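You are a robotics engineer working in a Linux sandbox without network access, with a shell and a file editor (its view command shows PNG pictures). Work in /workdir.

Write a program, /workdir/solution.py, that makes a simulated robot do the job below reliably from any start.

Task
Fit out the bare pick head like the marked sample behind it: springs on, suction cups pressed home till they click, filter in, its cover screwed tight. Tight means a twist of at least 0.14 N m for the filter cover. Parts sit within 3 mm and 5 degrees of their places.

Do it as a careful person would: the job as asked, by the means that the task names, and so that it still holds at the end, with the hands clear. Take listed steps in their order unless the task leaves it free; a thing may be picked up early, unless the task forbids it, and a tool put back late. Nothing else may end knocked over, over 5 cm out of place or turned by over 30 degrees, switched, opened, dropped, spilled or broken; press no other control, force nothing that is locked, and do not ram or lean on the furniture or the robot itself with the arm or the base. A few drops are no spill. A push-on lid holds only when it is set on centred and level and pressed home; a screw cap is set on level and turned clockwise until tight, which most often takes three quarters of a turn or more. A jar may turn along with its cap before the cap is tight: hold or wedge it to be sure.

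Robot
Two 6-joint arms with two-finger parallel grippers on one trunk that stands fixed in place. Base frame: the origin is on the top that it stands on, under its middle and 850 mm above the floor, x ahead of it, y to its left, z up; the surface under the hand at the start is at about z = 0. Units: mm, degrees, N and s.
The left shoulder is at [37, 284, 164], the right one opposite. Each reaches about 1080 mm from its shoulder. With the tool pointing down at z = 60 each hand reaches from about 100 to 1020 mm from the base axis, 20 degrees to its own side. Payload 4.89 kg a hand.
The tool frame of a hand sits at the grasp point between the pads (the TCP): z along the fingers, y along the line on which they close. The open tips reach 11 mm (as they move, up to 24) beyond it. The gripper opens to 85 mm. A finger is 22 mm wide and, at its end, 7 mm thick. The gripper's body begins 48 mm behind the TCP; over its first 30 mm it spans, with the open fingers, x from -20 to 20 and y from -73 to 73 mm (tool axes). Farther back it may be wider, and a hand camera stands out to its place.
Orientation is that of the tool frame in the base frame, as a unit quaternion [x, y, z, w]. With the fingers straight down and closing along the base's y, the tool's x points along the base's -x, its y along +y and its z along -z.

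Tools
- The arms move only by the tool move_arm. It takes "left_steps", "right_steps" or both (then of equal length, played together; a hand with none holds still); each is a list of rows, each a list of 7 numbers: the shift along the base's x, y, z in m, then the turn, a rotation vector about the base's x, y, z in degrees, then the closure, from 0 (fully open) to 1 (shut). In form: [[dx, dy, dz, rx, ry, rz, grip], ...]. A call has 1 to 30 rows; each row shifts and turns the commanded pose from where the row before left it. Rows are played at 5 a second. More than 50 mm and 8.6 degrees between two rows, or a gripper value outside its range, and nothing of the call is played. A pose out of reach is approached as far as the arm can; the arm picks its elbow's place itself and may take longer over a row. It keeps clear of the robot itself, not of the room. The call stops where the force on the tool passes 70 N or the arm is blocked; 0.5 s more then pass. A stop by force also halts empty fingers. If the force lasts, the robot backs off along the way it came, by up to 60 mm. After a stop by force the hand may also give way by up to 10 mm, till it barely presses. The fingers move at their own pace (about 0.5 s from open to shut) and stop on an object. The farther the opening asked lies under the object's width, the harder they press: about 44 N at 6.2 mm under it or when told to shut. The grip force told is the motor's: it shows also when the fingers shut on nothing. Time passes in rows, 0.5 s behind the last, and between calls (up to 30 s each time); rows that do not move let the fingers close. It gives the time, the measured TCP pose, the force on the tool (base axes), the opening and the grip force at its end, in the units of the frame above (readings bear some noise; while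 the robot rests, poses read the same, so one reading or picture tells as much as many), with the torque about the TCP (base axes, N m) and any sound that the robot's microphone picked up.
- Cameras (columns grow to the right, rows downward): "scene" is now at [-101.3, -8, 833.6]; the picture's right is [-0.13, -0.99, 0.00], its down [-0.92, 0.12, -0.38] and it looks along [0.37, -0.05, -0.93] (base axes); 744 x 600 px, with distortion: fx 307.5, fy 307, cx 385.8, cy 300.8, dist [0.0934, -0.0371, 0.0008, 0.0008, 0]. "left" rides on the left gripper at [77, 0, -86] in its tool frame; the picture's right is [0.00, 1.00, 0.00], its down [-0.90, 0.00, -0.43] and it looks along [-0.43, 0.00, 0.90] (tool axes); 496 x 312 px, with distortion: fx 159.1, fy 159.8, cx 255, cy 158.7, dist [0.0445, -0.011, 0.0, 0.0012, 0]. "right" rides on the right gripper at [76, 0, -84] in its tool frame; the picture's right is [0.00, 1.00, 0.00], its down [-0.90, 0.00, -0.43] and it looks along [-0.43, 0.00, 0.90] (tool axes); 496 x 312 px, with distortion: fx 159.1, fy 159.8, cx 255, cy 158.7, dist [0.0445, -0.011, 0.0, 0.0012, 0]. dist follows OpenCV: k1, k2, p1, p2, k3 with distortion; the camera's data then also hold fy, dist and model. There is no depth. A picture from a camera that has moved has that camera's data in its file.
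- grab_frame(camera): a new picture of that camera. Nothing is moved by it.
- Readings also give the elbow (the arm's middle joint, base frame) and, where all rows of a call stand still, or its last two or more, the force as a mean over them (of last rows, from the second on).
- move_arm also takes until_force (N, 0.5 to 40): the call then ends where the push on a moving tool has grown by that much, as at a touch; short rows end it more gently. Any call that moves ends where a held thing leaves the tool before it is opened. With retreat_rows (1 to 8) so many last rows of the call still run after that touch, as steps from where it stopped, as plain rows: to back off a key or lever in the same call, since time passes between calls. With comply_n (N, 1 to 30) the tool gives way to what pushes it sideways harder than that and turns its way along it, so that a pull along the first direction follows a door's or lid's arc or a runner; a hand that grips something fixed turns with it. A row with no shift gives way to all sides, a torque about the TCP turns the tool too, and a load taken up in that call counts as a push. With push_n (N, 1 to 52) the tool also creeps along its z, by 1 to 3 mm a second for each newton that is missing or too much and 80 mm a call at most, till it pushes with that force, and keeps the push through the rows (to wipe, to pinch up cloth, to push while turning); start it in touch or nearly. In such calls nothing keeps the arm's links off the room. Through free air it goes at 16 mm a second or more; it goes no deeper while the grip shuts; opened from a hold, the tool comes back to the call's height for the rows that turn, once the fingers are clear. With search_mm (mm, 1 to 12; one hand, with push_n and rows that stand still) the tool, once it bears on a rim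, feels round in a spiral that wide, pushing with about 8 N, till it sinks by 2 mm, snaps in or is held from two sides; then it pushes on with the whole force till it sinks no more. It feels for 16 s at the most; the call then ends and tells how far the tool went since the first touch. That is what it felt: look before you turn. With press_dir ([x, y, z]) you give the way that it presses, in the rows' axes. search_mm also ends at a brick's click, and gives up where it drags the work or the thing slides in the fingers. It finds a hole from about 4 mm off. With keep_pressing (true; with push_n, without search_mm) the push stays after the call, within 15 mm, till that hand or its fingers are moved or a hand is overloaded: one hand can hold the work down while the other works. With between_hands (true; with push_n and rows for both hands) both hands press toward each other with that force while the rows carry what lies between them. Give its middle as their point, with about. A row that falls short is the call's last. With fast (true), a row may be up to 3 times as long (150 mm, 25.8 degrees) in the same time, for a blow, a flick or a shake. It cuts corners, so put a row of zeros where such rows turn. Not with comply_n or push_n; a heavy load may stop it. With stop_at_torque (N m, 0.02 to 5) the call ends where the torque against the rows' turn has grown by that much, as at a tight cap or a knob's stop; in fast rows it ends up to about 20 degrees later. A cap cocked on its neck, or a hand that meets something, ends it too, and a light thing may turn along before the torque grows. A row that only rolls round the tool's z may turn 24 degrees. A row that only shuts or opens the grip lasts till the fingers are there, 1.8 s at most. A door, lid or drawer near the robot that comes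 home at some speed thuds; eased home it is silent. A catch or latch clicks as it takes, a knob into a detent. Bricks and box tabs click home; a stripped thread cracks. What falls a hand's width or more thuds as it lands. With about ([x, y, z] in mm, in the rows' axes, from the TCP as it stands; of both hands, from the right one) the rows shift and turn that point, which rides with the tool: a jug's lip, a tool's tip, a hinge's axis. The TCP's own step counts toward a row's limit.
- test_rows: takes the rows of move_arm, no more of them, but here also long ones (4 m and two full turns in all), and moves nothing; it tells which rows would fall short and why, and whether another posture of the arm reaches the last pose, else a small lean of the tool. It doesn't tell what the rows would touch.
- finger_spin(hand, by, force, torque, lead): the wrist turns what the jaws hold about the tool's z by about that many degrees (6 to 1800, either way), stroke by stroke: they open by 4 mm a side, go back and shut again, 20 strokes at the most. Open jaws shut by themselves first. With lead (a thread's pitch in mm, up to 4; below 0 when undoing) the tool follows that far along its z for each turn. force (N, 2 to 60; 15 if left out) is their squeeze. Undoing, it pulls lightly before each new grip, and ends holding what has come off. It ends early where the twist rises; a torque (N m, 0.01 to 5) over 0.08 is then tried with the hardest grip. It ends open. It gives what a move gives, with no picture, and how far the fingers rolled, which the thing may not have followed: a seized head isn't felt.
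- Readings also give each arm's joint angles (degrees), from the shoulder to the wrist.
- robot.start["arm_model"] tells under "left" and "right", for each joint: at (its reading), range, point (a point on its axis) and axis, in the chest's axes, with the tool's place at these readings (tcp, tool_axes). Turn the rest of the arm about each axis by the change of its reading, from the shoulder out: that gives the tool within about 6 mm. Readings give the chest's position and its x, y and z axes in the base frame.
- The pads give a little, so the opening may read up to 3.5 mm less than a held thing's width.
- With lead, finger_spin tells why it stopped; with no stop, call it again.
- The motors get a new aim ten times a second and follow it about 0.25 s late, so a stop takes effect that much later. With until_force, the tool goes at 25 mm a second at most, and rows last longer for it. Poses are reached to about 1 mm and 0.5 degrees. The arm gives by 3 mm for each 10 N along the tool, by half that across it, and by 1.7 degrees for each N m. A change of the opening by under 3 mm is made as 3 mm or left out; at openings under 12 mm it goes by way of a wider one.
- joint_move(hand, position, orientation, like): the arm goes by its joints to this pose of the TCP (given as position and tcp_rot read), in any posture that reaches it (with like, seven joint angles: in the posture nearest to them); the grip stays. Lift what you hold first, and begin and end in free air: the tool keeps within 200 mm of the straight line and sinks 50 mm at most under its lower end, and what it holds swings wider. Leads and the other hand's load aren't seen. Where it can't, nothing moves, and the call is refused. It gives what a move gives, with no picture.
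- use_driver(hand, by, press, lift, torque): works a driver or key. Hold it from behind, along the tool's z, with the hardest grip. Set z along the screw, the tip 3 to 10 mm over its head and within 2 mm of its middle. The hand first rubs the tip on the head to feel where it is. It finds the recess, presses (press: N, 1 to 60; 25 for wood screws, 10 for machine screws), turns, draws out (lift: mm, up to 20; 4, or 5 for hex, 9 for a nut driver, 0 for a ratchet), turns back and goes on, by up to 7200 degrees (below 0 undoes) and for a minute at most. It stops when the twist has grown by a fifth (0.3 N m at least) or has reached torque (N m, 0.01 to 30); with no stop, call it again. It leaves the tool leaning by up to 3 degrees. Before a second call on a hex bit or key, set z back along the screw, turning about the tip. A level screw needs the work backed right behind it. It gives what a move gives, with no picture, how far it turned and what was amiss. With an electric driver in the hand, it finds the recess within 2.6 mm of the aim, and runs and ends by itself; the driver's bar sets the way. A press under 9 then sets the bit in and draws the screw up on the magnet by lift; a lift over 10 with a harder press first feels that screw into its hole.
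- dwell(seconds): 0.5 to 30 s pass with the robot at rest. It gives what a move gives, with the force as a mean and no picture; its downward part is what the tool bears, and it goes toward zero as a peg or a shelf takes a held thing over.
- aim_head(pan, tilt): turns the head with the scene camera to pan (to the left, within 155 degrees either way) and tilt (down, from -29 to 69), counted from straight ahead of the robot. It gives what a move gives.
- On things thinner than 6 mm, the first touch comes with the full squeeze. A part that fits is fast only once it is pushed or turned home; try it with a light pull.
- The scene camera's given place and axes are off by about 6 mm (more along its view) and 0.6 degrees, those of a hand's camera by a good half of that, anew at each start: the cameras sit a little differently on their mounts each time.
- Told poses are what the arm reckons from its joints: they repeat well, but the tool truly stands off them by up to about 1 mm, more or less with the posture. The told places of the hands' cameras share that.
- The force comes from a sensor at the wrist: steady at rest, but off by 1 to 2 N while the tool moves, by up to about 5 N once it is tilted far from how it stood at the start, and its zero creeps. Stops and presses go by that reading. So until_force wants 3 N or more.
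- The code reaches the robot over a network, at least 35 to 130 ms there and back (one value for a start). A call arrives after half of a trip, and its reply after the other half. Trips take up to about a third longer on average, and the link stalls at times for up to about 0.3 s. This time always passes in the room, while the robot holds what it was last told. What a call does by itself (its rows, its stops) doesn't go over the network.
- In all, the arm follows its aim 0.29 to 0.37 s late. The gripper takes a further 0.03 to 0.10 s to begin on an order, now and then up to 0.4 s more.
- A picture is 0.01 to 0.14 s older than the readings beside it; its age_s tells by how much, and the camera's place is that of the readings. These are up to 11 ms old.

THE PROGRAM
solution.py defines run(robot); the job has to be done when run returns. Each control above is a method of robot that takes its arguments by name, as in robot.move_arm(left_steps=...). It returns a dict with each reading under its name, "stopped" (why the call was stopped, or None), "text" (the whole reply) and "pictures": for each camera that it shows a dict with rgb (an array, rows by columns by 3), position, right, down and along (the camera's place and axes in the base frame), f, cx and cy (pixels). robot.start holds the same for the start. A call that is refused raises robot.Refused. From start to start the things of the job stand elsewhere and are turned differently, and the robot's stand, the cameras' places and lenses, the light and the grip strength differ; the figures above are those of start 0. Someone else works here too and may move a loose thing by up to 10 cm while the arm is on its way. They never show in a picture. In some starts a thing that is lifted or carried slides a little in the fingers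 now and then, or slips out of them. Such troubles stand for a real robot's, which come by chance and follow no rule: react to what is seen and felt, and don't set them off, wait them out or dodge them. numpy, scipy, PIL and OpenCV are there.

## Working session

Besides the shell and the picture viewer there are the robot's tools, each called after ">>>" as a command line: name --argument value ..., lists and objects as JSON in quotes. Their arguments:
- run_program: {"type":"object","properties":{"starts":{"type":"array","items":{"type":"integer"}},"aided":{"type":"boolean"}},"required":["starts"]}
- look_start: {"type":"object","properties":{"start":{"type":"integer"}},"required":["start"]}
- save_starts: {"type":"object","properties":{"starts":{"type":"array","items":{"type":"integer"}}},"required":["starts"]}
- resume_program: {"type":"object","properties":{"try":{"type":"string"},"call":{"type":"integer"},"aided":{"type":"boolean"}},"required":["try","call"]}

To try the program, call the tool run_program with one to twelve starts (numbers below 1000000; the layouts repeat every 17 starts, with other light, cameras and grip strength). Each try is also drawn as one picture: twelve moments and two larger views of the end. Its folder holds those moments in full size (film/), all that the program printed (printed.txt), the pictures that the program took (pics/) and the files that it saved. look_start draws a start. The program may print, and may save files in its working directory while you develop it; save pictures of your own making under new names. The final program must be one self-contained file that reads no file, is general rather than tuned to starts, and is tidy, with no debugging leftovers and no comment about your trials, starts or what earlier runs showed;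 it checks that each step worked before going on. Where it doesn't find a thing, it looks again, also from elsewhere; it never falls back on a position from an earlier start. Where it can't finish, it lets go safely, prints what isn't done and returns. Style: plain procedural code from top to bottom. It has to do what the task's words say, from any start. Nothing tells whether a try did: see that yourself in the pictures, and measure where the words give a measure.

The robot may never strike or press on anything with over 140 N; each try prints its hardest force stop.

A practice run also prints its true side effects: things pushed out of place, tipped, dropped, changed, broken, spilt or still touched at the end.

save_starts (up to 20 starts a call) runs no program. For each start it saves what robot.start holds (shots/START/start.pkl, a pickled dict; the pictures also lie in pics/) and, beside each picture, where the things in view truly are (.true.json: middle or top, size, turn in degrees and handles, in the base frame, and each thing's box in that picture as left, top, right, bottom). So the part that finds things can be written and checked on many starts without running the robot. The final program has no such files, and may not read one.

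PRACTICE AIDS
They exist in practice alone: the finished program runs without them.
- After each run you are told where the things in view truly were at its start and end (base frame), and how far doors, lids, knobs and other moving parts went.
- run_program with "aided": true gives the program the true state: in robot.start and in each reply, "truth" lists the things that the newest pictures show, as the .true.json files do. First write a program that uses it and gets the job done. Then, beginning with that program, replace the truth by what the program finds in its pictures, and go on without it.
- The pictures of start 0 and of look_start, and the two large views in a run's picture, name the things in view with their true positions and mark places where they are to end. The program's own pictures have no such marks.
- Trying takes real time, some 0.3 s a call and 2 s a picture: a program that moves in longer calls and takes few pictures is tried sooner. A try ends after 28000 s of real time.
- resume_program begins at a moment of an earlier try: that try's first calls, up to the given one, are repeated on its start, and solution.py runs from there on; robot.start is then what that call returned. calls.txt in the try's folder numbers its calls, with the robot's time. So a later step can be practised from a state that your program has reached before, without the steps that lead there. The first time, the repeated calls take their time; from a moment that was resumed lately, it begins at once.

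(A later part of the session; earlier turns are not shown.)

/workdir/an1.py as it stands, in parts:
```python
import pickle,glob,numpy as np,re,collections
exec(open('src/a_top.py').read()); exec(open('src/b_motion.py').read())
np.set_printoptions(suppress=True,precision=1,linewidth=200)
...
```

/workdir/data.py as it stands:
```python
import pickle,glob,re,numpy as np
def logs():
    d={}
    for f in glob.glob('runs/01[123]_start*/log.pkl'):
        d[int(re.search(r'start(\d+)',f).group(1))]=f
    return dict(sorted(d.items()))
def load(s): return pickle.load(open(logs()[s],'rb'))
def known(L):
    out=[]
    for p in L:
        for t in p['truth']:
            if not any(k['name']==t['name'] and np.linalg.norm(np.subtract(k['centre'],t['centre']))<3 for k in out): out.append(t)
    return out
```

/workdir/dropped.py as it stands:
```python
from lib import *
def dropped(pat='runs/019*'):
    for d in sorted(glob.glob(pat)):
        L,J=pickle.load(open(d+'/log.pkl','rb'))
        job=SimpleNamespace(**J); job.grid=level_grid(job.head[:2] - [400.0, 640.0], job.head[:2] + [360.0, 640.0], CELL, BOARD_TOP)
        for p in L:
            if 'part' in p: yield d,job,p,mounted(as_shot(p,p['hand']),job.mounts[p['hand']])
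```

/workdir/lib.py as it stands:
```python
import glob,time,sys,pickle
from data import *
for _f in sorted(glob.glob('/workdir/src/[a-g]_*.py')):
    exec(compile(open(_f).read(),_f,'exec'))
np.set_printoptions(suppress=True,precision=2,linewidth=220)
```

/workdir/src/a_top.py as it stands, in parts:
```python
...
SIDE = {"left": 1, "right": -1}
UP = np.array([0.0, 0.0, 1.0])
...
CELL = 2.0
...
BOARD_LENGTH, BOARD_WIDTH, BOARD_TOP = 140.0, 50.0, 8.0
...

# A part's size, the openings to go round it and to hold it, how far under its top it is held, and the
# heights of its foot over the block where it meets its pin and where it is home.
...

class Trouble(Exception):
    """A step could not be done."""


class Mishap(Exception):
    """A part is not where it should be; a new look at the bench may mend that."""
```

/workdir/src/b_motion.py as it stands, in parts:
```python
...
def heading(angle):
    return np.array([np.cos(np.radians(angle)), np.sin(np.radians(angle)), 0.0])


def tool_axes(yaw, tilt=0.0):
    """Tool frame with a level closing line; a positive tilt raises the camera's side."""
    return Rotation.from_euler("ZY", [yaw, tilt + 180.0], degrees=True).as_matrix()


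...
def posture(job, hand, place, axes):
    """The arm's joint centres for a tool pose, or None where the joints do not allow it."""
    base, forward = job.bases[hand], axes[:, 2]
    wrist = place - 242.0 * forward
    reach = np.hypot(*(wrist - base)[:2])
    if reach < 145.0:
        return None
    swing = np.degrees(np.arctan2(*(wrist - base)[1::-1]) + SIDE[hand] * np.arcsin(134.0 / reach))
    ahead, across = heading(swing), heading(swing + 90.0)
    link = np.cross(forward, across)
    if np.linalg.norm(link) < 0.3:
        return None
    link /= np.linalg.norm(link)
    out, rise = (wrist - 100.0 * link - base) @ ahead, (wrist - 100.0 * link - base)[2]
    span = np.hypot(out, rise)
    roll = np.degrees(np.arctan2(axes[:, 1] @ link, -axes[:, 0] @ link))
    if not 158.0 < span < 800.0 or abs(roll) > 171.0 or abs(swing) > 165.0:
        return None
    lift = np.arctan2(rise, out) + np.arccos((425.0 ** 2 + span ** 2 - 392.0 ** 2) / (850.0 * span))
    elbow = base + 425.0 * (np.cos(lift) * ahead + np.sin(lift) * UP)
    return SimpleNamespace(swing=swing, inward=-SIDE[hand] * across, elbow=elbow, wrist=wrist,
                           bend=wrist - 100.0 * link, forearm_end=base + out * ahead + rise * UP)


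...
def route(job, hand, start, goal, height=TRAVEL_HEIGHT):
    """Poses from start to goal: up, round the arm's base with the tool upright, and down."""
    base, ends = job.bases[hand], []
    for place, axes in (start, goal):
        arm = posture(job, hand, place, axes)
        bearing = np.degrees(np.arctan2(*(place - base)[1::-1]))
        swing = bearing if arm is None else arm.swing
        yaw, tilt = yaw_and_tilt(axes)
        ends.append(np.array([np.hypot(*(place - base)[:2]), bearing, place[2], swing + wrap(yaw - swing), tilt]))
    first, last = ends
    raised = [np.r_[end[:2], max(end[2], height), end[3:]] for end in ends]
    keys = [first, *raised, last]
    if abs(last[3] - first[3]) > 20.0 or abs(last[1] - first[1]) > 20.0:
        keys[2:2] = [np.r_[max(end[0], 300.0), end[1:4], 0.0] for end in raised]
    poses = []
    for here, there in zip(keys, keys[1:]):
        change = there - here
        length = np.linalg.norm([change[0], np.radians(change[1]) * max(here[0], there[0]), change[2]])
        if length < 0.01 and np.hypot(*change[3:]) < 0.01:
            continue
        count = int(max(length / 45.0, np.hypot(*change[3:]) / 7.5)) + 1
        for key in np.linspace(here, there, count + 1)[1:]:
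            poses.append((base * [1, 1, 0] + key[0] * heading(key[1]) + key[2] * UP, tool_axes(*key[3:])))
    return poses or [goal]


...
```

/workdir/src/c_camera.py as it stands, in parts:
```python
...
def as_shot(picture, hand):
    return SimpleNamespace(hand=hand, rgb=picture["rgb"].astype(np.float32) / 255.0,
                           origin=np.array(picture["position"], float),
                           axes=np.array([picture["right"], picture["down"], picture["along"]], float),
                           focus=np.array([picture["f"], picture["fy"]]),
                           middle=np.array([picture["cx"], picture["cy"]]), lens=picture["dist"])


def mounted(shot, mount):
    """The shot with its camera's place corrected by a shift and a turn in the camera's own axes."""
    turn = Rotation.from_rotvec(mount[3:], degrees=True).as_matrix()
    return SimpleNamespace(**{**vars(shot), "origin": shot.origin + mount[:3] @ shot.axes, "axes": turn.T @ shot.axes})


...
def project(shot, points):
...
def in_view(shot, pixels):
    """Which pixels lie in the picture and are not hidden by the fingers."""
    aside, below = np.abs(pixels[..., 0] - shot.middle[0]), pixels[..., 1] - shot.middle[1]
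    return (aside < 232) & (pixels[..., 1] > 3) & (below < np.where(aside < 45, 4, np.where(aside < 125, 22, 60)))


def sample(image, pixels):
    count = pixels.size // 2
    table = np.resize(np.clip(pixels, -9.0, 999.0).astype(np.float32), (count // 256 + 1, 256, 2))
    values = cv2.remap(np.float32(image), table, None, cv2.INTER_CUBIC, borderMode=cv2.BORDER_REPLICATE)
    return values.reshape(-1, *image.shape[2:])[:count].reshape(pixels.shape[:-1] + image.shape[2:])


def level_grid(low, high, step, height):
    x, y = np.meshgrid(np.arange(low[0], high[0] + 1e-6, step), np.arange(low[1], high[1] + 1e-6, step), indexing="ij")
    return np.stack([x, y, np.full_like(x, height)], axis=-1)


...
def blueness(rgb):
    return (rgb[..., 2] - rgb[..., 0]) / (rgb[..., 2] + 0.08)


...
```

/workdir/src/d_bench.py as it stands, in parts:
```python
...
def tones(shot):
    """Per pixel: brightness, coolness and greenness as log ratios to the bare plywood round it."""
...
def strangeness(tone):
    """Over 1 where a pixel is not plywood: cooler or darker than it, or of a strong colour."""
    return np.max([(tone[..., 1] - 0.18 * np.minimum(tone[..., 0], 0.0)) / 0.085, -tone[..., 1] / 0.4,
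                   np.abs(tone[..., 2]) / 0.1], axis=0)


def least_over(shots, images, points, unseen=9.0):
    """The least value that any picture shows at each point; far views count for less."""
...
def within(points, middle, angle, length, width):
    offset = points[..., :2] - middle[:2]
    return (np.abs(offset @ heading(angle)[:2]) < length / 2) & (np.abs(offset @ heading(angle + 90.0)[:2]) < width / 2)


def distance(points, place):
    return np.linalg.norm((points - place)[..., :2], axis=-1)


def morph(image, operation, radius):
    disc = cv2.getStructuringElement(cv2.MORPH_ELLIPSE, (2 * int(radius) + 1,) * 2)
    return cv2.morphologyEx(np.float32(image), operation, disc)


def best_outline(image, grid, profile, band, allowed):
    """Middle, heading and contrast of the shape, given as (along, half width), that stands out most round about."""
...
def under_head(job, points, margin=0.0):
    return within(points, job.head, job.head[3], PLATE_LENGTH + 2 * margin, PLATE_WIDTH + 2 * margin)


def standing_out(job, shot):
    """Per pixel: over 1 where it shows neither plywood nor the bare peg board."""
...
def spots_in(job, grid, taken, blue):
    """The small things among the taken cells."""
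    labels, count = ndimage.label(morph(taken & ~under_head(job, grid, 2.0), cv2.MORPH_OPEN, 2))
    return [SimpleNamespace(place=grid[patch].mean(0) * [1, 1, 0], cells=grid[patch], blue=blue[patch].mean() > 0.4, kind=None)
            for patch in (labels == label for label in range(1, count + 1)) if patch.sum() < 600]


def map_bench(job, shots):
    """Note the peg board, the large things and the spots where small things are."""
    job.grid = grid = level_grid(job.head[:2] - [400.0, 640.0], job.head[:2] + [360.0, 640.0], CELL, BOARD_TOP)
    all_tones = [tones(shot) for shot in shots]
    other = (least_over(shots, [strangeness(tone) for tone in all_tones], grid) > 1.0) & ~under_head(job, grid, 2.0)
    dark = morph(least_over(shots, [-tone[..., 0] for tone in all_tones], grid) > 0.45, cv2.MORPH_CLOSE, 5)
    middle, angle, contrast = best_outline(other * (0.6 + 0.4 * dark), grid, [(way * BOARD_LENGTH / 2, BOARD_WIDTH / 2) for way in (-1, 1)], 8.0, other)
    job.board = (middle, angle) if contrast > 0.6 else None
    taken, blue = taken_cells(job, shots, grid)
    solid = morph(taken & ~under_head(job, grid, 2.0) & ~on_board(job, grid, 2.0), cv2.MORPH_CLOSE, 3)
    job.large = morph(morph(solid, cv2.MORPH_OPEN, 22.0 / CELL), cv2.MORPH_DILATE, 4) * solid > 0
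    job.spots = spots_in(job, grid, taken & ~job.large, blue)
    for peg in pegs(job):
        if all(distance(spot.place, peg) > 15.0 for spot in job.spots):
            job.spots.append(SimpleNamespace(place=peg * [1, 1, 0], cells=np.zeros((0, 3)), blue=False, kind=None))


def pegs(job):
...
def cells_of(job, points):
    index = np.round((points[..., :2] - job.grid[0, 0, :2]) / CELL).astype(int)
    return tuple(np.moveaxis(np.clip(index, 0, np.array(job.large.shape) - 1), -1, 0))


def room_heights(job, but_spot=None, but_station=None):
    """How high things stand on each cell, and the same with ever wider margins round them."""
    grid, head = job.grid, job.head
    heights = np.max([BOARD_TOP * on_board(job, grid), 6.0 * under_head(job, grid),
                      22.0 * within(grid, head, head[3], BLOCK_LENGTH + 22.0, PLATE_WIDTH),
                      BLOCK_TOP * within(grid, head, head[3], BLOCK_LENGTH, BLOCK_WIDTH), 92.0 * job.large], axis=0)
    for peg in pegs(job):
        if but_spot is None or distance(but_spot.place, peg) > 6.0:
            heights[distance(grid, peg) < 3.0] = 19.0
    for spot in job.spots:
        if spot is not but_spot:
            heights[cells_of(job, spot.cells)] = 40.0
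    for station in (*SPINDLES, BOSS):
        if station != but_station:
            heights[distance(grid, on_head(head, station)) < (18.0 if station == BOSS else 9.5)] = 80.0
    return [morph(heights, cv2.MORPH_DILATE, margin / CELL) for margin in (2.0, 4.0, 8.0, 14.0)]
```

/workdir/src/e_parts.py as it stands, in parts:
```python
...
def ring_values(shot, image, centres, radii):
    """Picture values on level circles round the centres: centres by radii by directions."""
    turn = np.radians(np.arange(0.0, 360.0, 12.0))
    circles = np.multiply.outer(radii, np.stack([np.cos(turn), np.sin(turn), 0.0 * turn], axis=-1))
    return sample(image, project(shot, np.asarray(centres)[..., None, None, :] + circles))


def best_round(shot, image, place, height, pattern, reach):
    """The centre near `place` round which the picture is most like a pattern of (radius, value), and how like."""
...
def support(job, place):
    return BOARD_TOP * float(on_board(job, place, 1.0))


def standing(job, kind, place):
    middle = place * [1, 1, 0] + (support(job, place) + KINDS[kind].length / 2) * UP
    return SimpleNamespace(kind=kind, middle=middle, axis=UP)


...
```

```bash
cd /workdir && cat > t_a.py <<'E'
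from dropped import *
PROF={'cover':[(-19,16.5),(-9,16.5),(-8.9,14.2),(19,14.2)]}
for d,job,p,sh in dropped():
    t=p['part']; c=np.array(t['centre']); place=c*[1,1,0]; grey=sh.rgb.mean(-1)
    out='%s %d h%d'%(t['name'][-6:],t['tilt'],sh.origin[2])
    if 'cup' in t['name']:
        centre, likeness = best_round(sh, blueness(sh.rgb), place, 21.0, [(5, 1), (7.5, 1), (10, 0), (12, 0)], 7)
        out+=' cup %.2f %s'%(likeness,np.median(ring_values(sh,grey,centre,[0.5,1.5,3,5,7]),axis=-1))
    else:
        centre, likeness = best_round(sh, grey, place, 28.0, [(3, 0), (3.6, 0.1), (5.4, 1), (6, 1), (6.4, 0.85)], 7)
        out+=' ring %.2f %s'%(likeness,np.median(ring_values(sh, grey, centre, [2.0, 5.7, 7.5, 10.7]), axis=-1))
        for h,pat in ((3,[(14.8, 0.6), (15.6, 0.5), (17.2, 0), (19, 0.6), (20.5, 1)]),(36,[(12.5, 0.8), (14, 0.6), (15.7, 0), (17.4, 0.9), (19, 1)])):
            centre, likeness = best_round(sh, grey, place, h, pat, 7)
            out+=' cov%d %.2f'%(h,likeness)
        if 'cover' in t['name'] and t['tilt']==180: out+=' %s'%(centre-c)[:2]+str(np.median(ring_values(sh,grey,centre,np.arange(12,20)),axis=-1))
        if t['tilt']==90:
            g=level_grid(c[:2]-44,c[:2]+44,1.0,16.5); im=np.clip(sample(standing_out(job,sh)/2,project(sh,g)),0,1)
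            m,a,con=best_outline(im,g,PROF['cover'],3.0,distance(g,c)<9); out+=' lying cover %s %d %.2f'%((m-c)[:2],a,con)
    print(out)
for s in (0,3,8):
    L=load(s)
    head,mount=None,None
    cal=pickle.load(open('cal.pkl','rb'))
    for p in L:
        if p['tag']=='nadir' and 'cover' in p['part']['name'] and (s,p['hand']) in cal:
            sh=mounted(as_shot(p,p['hand']),cal[s,p['hand']][1]); grey=sh.rgb.mean(-1); out='up cover h%d'%sh.origin[2]
            for h,pat in ((3,[(14.8, 0.6), (15.6, 0.5), (17.2, 0), (19, 0.6), (20.5, 1)]),(36,[(12.5, 0.8), (14, 0.6), (15.7, 0), (17.4, 0.9), (19, 1)])):
                centre, likeness = best_round(sh, grey, np.array(p['part']['centre']), h, pat, 7)
                out+=' cov%d %.2f'%(h,likeness)
            print(out)
E
python t_a.py 2>&1 | cut -c1-200
```

```text
 cover 90 h192 ring 0.43 [0.27 0.3  0.31 0.3 ] cov3 0.20 cov36 0.23 lying cover [ 3. -2.] 162 0.58
 cover 90 h161 ring 0.38 [0.3  0.32 0.32 0.31] cov3 0.25 cov36 0.27 lying cover [ 4. -2.] 164 0.62
on cup 87 h190 cup 0.76 [0.33 0.33 0.31 0.29 0.28]
on cup 87 h161 cup 0.74 [0.34 0.32 0.32 0.31 0.28]
on cup 86 h191 cup 0.74 [0.25 0.25 0.24 0.23 0.26]
on cup 86 h162 cup 0.75 [0.24 0.25 0.25 0.22 0.24]
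on cup 86 h190 cup 0.73 [0.26 0.27 0.27 0.26 0.27]
on cup 86 h161 cup 0.72 [0.29 0.28 0.29 0.26 0.28]
tridge 90 h189 ring 0.30 [0.29 0.34 0.35 0.37] cov3 0.25 cov36 0.26 lying cover [-1.  0.] 112 0.47
tridge 90 h161 ring 0.34 [0.34 0.45 0.47 0.48] cov3 0.24 cov36 0.18 lying cover [-1. -1.] 286 0.48
spring 0 h191 ring 0.92 [0.08 0.56 0.45 0.48] cov3 0.23 cov36 0.15
spring 0 h160 ring 0.89 [0.11 0.59 0.43 0.48] cov3 0.18 cov36 0.15
 cover 180 h192 ring 0.45 [0.43 0.46 0.46 0.53] cov3 0.17 cov36 0.71 [-1.4  0.2][0.6  0.61 0.5  0.36 0.21 0.27 0.55 0.6 ]
 cover 180 h161 ring 0.46 [0.45 0.47 0.47 0.52] cov3 0.18 cov36 0.69 [-1.3 -0.3][0.62 0.62 0.5  0.36 0.19 0.24 0.56 0.56]
on cup 0 h191 cup 0.98 [0.39 0.4  0.4  0.41 0.4 ]
on cup 0 h161 cup 0.98 [0.4  0.4  0.4  0.41 0.4 ]
on cup 0 h191 cup 0.98 [0.38 0.38 0.38 0.38 0.38]
on cup 0 h161 cup 0.98 [0.39 0.39 0.39 0.4  0.39]
on cup 0 h191 cup 0.98 [0.43 0.43 0.42 0.42 0.41]
on cup 0 h161 cup 0.98 [0.38 0.39 0.38 0.39 0.38]
tridge 90 h192 ring 0.19 [0.52 0.59 0.6  0.63] cov3 0.23 cov36 0.22 lying cover [-4.  4.] 170 0.46
tridge 90 h160 ring 0.15 [0.54 0.62 0.59 0.61] cov3 0.24 cov36 0.22 lying cover [-3.  2.] 344 0.44
spring 0 h191 ring 0.89 [0.09 0.59 0.41 0.46] cov3 0.23 cov36 0.19
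spring 0 h161 ring 0.86 [0.14 0.74 0.52 0.56] cov3 0.18 cov36 0.14
 cover 180 h192 ring 0.55 [0.5  0.53 0.56 0.54] cov3 0.18 cov36 0.73 [0.9 0.1][0.6  0.59 0.53 0.42 0.29 0.37 0.56 0.62]
 cover 180 h161 ring 0.55 [0.49 0.53 0.56 0.52] cov3 0.21 cov36 0.68 [1.1 0.4][0.59 0.59 0.54 0.42 0.26 0.32 0.56 0.63]
on cup 86 h191 cup 0.77 [0.36 0.38 0.39 0.36 0.39]
on cup 86 h162 cup 0.76 [0.31 0.32 0.32 0.31 0.32]
on cup 0 h192 cup 0.97 [0.41 0.41 0.41 0.42 0.42]
on cup 0 h161 cup 0.97 [0.42 0.42 0.42 0.43 0.43]
tridge 180 h191 ring 0.96 [0.03 1.01 1.   0.71] cov3 0.22 cov36 0.14
tridge 180 h160 ring 0.97 [0.05 0.97 0.96 0.68] cov3 0.19 cov36 0.16
spring 0 h190 ring 0.93 [0.13 0.72 0.53 0.58] cov3 0.25 cov36 0.17
spring 0 h160 ring 0.90 [0.13 0.69 0.58 0.59] cov3 0.27 cov36 0.18
on cup 0 h192 cup 0.98 [0.39 0.39 0.4  0.41 0.41]
on cup 0 h161 cup 0.97 [0.39 0.4  0.41 0.43 0.43]
on cup 0 h192 cup 0.98 [0.32 0.33 0.33 0.34 0.34]
on cup 0 h161 cup 0.98 [0.32 0.32 0.33 0.34 0.35]
on cup 0 h191 cup 0.98 [0.37 0.37 0.37 0.38 0.38]
on cup 0 h162 cup 0.98 [0.34 0.34 0.35 0.36 0.37]
tridge 180 h190 ring 0.96 [0.   0.97 0.98 0.62] cov3 0.27 cov36 0.24
tridge 180 h160 ring 0.97 [0.03 0.96 0.96 0.61] cov3 0.28 cov36 0.22
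spring 90 h191 ring 0.45 [0.63 0.75 0.75 0.8 ] cov3 0.23 cov36 0.18 lying cover [-3. -1.] 354 0.27
spring 90 h160 ring 0.47 [0.58 0.74 0.78 0.78] cov3 0.24 cov36 0.18 lying cover [1. 0.] 164 0.28
up cover h199 cov3 0.77 cov36 0.48
up cover h191 cov3 0.79 cov36 0.56
up cover h184 cov3 0.71 cov36 0.55
```

```bash
cd /workdir && python - <<'E'
s=open('src/d_bench.py').read()
s=s.replace('''    job.large = morph(morph(solid, cv2.MORPH_OPEN, 22.0 / CELL), cv2.MORPH_DILATE, 4) * solid > 0
    job.spots = spots_in(job, grid, taken & ~job.large, blue)
''','''    large = morph(morph(solid, cv2.MORPH_OPEN, 22.0 / CELL), cv2.MORPH_DILATE, 4) * solid > 0
    shapes = [morph(strangeness(tone), cv2.MORPH_CLOSE, 3) for tone in all_tones]
    job.tall = np.zeros(large.shape)
    job.tall[large] = np.max([(height + 14.0) * (least_over(shots, shapes, grid[large] * [1, 1, 0] + height * UP) > 1.0)
                              for height in np.arange(20.0, 81.0, 12.0)], axis=0).clip(22.0)
    job.spots = spots_in(job, grid, taken & ~large, blue)
''')
s=s.replace('''    job.grid = grid = level_grid(job.head[:2] - [400.0, 640.0], job.head[:2] + [360.0, 640.0], CELL, BOARD_TOP)
    all_tones''','''    grid = job.grid
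    all_tones''')
s=s.replace("np.array(job.large.shape)","np.array(job.tall.shape)").replace("92.0 * job.large]","job.tall]")
s=s.replace('"""Note the peg board, the large things and the spots where small things are."""','"""Note the peg board, how tall the large things can be at most, and the spots where small things are."""')
open('src/d_bench.py','w').write(s)
E
cat > t_b.py <<'E'
from lib import *
ims=[]
for d in sys.argv[1:]:
    L,J=pickle.load(open('runs/'+d+'/log.pkl','rb'))
    job=SimpleNamespace(**J); job.grid=level_grid(job.head[:2] - [400.0, 640.0], job.head[:2] + [360.0, 640.0], CELL, BOARD_TOP)
    sv=[p for p in L if p['tag'].endswith('survey')][:12]
    shots=[mounted(as_shot(p,p['hand']),job.mounts[p['hand']]) for p in sv]
    t=time.time(); map_bench(job,shots); print(time.time()-t)
    h=room_heights(job)[0]
    im=cv2.applyColorMap(np.uint8(np.clip(h*2.7,0,255)),cv2.COLORMAP_JET)[::-1,::-1]
    rgb=np.zeros(job.grid.shape); best=np.full(job.grid.shape[:2],1e9)
    for sh in shots:
        px=project(sh,job.grid); dd=np.where(in_view(sh,px),distance(job.grid,sh.origin),1e9); m=dd<best; best[m]=dd[m]; rgb[m]=sample(sh.rgb,px)[m]
    ims.append(np.hstack([im,np.uint8(np.clip(rgb,0,1)*255)[::-1,::-1,::-1]]))
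cv2.imwrite('view/a.png',np.vstack(ims))
E
python t_b.py 018_start24 018_start29
```

```text
10.092748165130615
10.276545286178589
```

View /workdir/view/a.png

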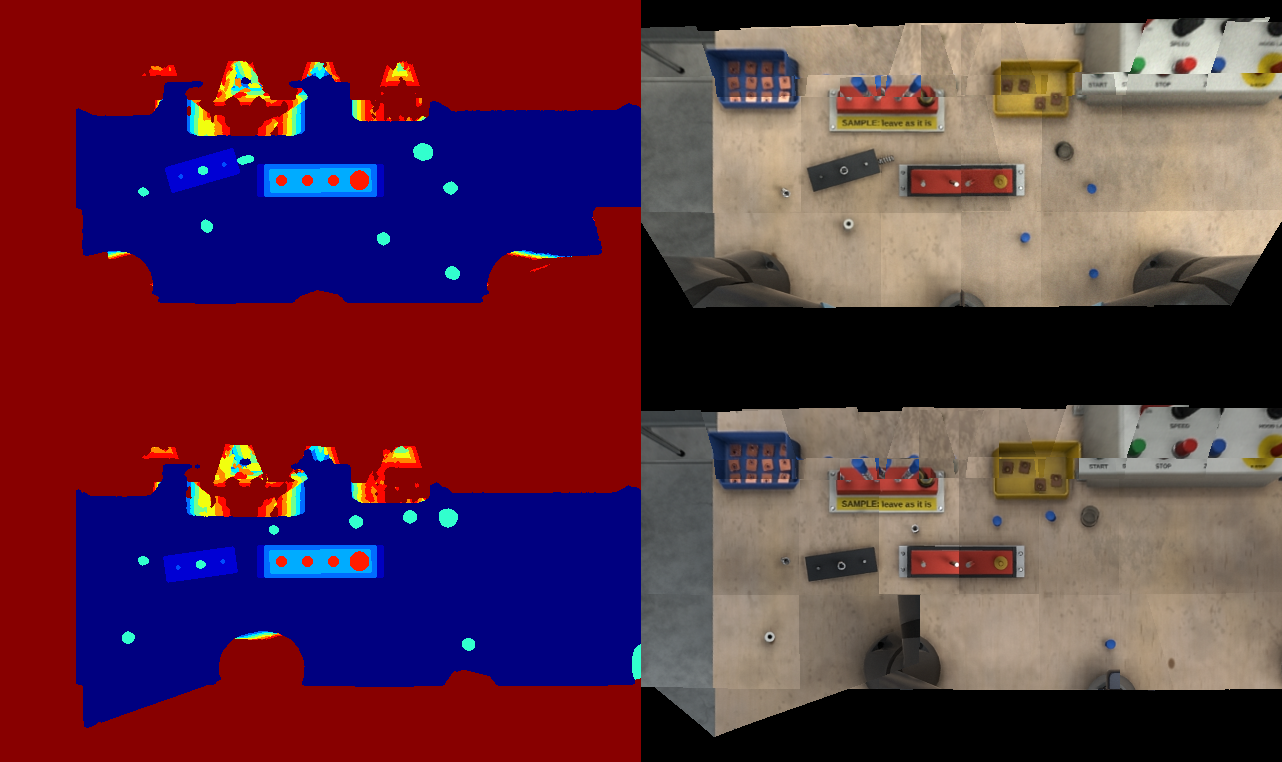

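```bash
cd /workdir && python - <<'E'
import json,glob
seen={}
for f in glob.glob('shots/0/pics/*.true.json')+glob.glob('shots/12/pics/*.true.json')+glob.glob('shots/6/pics/*.true.json'):
    d=json.load(open(f)); d=d if isinstance(d,list) else d.get('things',d)
    for t in d:
        z=t.get('foot_top_z',[0,0])[1]
        if z>45: seen[(f.split('/')[1],t['name'])]=(t.get('centre'),t.get('size'),z)
for k,v in sorted(seen.items()):
    if k[0]=='6': print(k,v)
E
ls start0/pics
```

```text
000_left.json
000_left.png
000_right.json
000_right.png
000_scene.json
000_scene.png
```

View /workdir/start0/pics/000_scene.png

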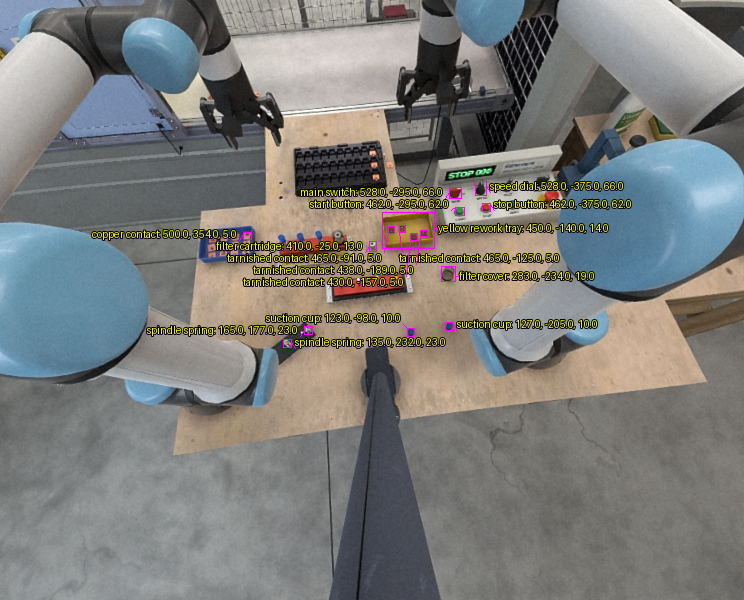

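```bash
cd /workdir && cp -r src src_v1 && python - <<'E'
s=open('src/a_top.py').read()
old=s[s.index("# A part's size"):s.index("class Trouble")]
new='''# For each kind of part: its size, the openings to go round it and to hold it, how far under its top it is held,
# the heights of its foot over the block where it meets its pin and where it is home, whether it goes on
# either way up, and its half width from foot to top.
KINDS = {
    "spring": SimpleNamespace(length=30.0, width=13.7, wide=26.0, shut=10.0, hold=7.0, meets=40.0, home=0.0,
                              either_way=True, profile=[(-15, 6.8), (15, 6.8)]),
    "cup": SimpleNamespace(length=21.0, width=17.0, wide=30.0, shut=10.0, hold=7.0, meets=40.0, home=29.5,
                           either_way=False,
                           profile=[(-10.5, 7.6), (0.5, 7.6), (1.5, 6.6), (3.5, 8.4), (5.8, 6.6), (10.5, 9.0)]),
    "filter": SimpleNamespace(length=26.0, width=18.0, wide=30.0, shut=14.0, hold=8.0, meets=22.0, home=7.0,
                              either_way=True, profile=[(-13, 8.8), (13, 8.8)]),
    "cover": SimpleNamespace(length=38.0, width=33.0, wide=46.0, shut=26.0, hold=10.0, meets=33.0, home=5.0,
                             either_way=False, profile=[(-19, 16.5), (-9, 16.5), (-8.9, 14.2), (19, 14.2)]),
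}


'''
s=s.replace(old,new)
s=s.replace('''class Trouble(Exception):
    """A step could not be done."""


class Mishap(Exception):
    """A part is not where it should be; a new look at the bench may mend that."""
''','''class Mishap(Exception):
    """A step did not work."""
''')
open('src/a_top.py','w').write(s)
s=open('src/b_motion.py').read()
s=s.replace('Trouble','Mishap')
open('src/b_motion.py','w').write(s)

s=open('src/e_parts.py').read()
s=s[:s.index('def standing(')]+'''def standing(job, name, place, way_up=1.0):
    middle = place * [1, 1, 0] + (support(job, place) + KINDS[name].length / 2) * UP
    return SimpleNamespace(kind=name, middle=middle, axis=way_up * UP)


def find_standing(job, shot, place, reach=7.0):
    """The part that stands near the place, upright or upside down, told by the rings it shows from above; or None."""
    grey, blue, floor = shot.rgb.mean(-1), blueness(shot.rgb), support(job, place)
    centre, likeness = best_round(shot, blue, place, floor + 21.0, [(5, 1), (7.5, 1), (10, 0), (12, 0)], reach)
    if likeness > 0.86 and ring_values(shot, blue, centre, [6.0]).mean() > 0.4:
        hole, ring = np.median(ring_values(shot, grey, centre, [1.5, 6.0]), axis=-1)
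        return standing(job, "cup", centre, 1.0 if hole > 0.8 * ring else -1.0)
    centre, likeness = best_round(shot, grey, place, floor + 28.0,
                                  [(3, 0), (3.6, 0.1), (5.4, 1), (6, 1), (6.4, 0.85)], reach)
    hole, ring, rim, beside = np.median(ring_values(shot, grey, centre, [2.0, 5.7, 7.5, 10.7]), axis=-1)
    strange = np.median(ring_values(shot, strangeness(tones(shot)), centre, [5.7]))
    if likeness > 0.68 and hole < 0.65 * ring and strange > 1.0:
        return standing(job, "filter" if rim > 0.85 * ring and rim > 1.22 * beside else "spring", centre)
    collar = [(13.9, 0.6), (14.7, 0.5), (16.3, 0), (18, 0.6), (19.4, 1)]
    (low, upright), (high, upside_down) = (best_round(shot, grey, place, floor + height, collar, reach)
                                           for height in (13.0, 36.0))
    if max(upright, upside_down) < 0.55:
        return None
    return standing(job, "cover", low) if upright > upside_down else standing(job, "cover", high, -1.0)


def find_lying(job, shot, spot):
    """The part that lies on its side at the spot, or None."""
    tone, strange = tones(shot), standing_out(job, shot) / 2.0
    for name in ("cup",) if spot.blue else ("cover", "filter", "spring"):
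        kind = KINDS[name]
        grid = level_grid(spot.place[:2] - 42.0, spot.place[:2] + 42.0, 0.7, support(job, spot.place) + kind.width / 2)
        image = np.clip(sample(blueness(shot.rgb) / 0.6 if spot.blue else strange, project(shot, grid)), 0.0, 1.0)
        image[under_head(job, grid, 1.0)] = 0.0
        middle, angle, contrast = best_outline(image, grid, kind.profile, 3.0, distance(grid, spot.place) < 10.0)
        inside = within(grid, middle, angle, 0.8 * kind.length, 0.6 * kind.width)
        light, ahead = sample(tone[..., 0], project(shot, grid[inside])), (grid[inside] - middle) @ heading(angle)
        if name == "cover" and light[ahead < -10.0].mean() > light[ahead > 10.0].mean():
            angle += 180.0
        looks_right = {"cover": np.percentile(light, 10) < -0.7 and image[inside].mean() > 0.7,
                       "filter": light.mean() > 0.02 and light.std() < 0.13}.get(name, True)
        if contrast > 0.4 and looks_right:
            return SimpleNamespace(kind=name, middle=middle, axis=heading(angle))
    return None


def covered_by(part, points):
    """Which points lie under or over the part."""
    kind = KINDS[part.kind]
    if abs(part.axis[2]) > 0.5:
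        return distance(points, part.middle) < kind.width / 2 + 1.0
    return within(points, part.middle, bearing(part.axis), kind.length + 2.0, kind.width + 2.0)


def still_there(job, shot, part):
    line = part.middle + np.multiply.outer(np.linspace(-0.3, 0.3, 7) * KINDS[part.kind].length, part.axis)
    return (sample(standing_out(job, shot), project(shot, line)) > 1.0).mean() > 0.4
'''
open('src/e_parts.py','w').write(s)

s=open('src/b_motion.py').read()
s=s.replace('''def tool_axes(yaw''','''def bearing(vector):
    return np.degrees(np.arctan2(vector[1], vector[0]))


def tool_axes(yaw''',1)
s=s.replace('''swing = np.degrees(np.arctan2(*(wrist - base)[1::-1]) + SIDE[hand] * np.arcsin(134.0 / reach))''','''swing = bearing(wrist - base) + SIDE[hand] * np.degrees(np.arcsin(134.0 / reach))''')
s=s.replace('''        bearing = np.degrees(np.arctan2(*(place - base)[1::-1]))
        swing = bearing if arm is None else arm.swing
''','''        swing = bearing(place - base) if arm is None else arm.swing
''').replace("np.hypot(*(place - base)[:2]), bearing, place[2]","np.hypot(*(place - base)[:2]), bearing(place - base), place[2]")
open('src/b_motion.py','w').write(s)
E
cat > t_a.py <<'E'
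from dropped import *
for d,job,p,sh in dropped():
    t=p['part']; c=np.array(t['centre']); place=c*[1,1,0]+[2,-1,0]
    if t['tilt']==0: continue
    t0=time.time()
    part=find_standing(job,sh,place) or find_lying(job,sh,SimpleNamespace(place=place,blue='cup' in t['name']))
    print(t['name'][-6:],t['tilt'],int(sh.origin[2]),'->',part and (part.kind,(part.middle-c).round(1),part.axis[2],round(bearing(part.axis))),'%.1f'%(time.time()-t0))
cal=pickle.load(open('cal.pkl','rb')); bad=0;n=0
for s in range(17):
    L=load(s); K=known(L)
    b=[t for t in K if 'board' in t['name']][0]
    for p in L:
        if p['tag']=='nadir' and (s,p['hand']) in cal:
            t=p['part']; sh=mounted(as_shot(p,p['hand']),cal[s,p['hand']][1])
            job=SimpleNamespace(head=cal[s,p['hand']][0],board=(np.array([*b['centre'][:2],8.0]),b['yaw']))
            c=np.array(t['centre']); place=c*[1,1,0]
            part=find_standing(job,sh,place) or find_lying(job,sh,SimpleNamespace(place=place,blue='cup' in t['name'])); n+=1
            want={'spindle spring':'spring','suction cup':'cup','filter cartridge':'filter','filter cover':'cover'}[t['name']]
            if part is None or part.kind!=want or (part.axis[2]>0.5)!=(t['tilt']<45) or np.linalg.norm(part.middle-c)>2.5: print('BAD',s,t['name'],t['tilt'],part); bad+=1
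print(n,bad)
E
python t_a.py 2>&1 | cut -c1-200
```

```text
 cover 90 192 -> ('cover', array([ 3.4, -1.7, -0.5]), np.float64(0.0), 164) 0.7
 cover 90 161 -> ('cover', array([ 3.4, -1.7, -0.5]), np.float64(0.0), 164) 0.6
on cup 87 190 -> ('cup', array([ 0.6, -1. ,  0.5]), np.float64(0.0), 78) 0.5
on cup 87 161 -> ('cup', array([ 0.6, -0.3,  0.5]), np.float64(0.0), 76) 0.6
on cup 86 191 -> ('cup', array([ 0.6, -1.7,  0.5]), np.float64(0.0), 144) 0.5
on cup 86 162 -> ('cup', array([ 0.6, -1.7,  0.5]), np.float64(0.0), 144) 0.7
on cup 86 190 -> ('cup', array([-0.1, -1. ,  0.5]), np.float64(0.0), -134) 0.6
on cup 86 161 -> ('cup', array([-0.1, -1.7,  0.5]), np.float64(0.0), -134) 0.6
tridge 90 189 -> ('filter', array([ 0.6, -1. ,  0. ]), np.float64(0.0), 112) 0.8
tridge 90 161 -> ('filter', array([ 0.6, -1. ,  0. ]), np.float64(0.0), 112) 0.9
 cover 180 192 -> ('cover', array([-1.4,  0.2,  0. ]), np.float64(-1.0), -180) 0.1
 cover 180 161 -> ('cover', array([-1.4, -0.2,  0. ]), np.float64(-1.0), -180) 0.2
tridge 90 192 -> ('filter', array([-0.8,  0.4,  0. ]), np.float64(0.0), 174) 0.8
tridge 90 160 -> ('filter', array([ 0.6, -0.3,  0. ]), np.float64(0.0), 174) 0.7
 cover 180 192 -> ('cover', array([1. , 0.2, 0. ]), np.float64(-1.0), -180) 0.1
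 cover 180 161 -> ('cover', array([1.2, 0.4, 0. ]), np.float64(-1.0), -180) 0.1
on cup 86 191 -> ('cup', array([ 0.6, -0.3,  0.5]), np.float64(0.0), -96) 0.6
on cup 86 162 -> ('cup', array([ 0.6, -0.3,  0.5]), np.float64(0.0), -96) 0.6
tridge 180 191 -> ('filter', array([0.9, 0.2, 0. ]), np.float64(1.0), 0) 0.1
tridge 180 160 -> ('filter', array([ 0.7, -0.1,  0. ]), np.float64(1.0), 0) 0.1
tridge 180 190 -> ('filter', array([-0.3, -0.1,  0. ]), np.float64(1.0), 0) 0.1
tridge 180 160 -> ('filter', array([-0.6,  0. ,  0. ]), np.float64(1.0), 0) 0.1
spring 90 191 -> ('spring', array([-0.1,  1.1, -0.2]), np.float64(0.0), 166) 1.1
spring 90 160 -> ('spring', array([-0.1,  1.1, -0.2]), np.float64(0.0), 168) 0.9
BAD 16 spindle spring 90 namespace(kind='spring', middle=array([207.3 , 140.1 ,   6.85]), axis=array([0.1 , 0.99, 0.  ]))
136 1
```

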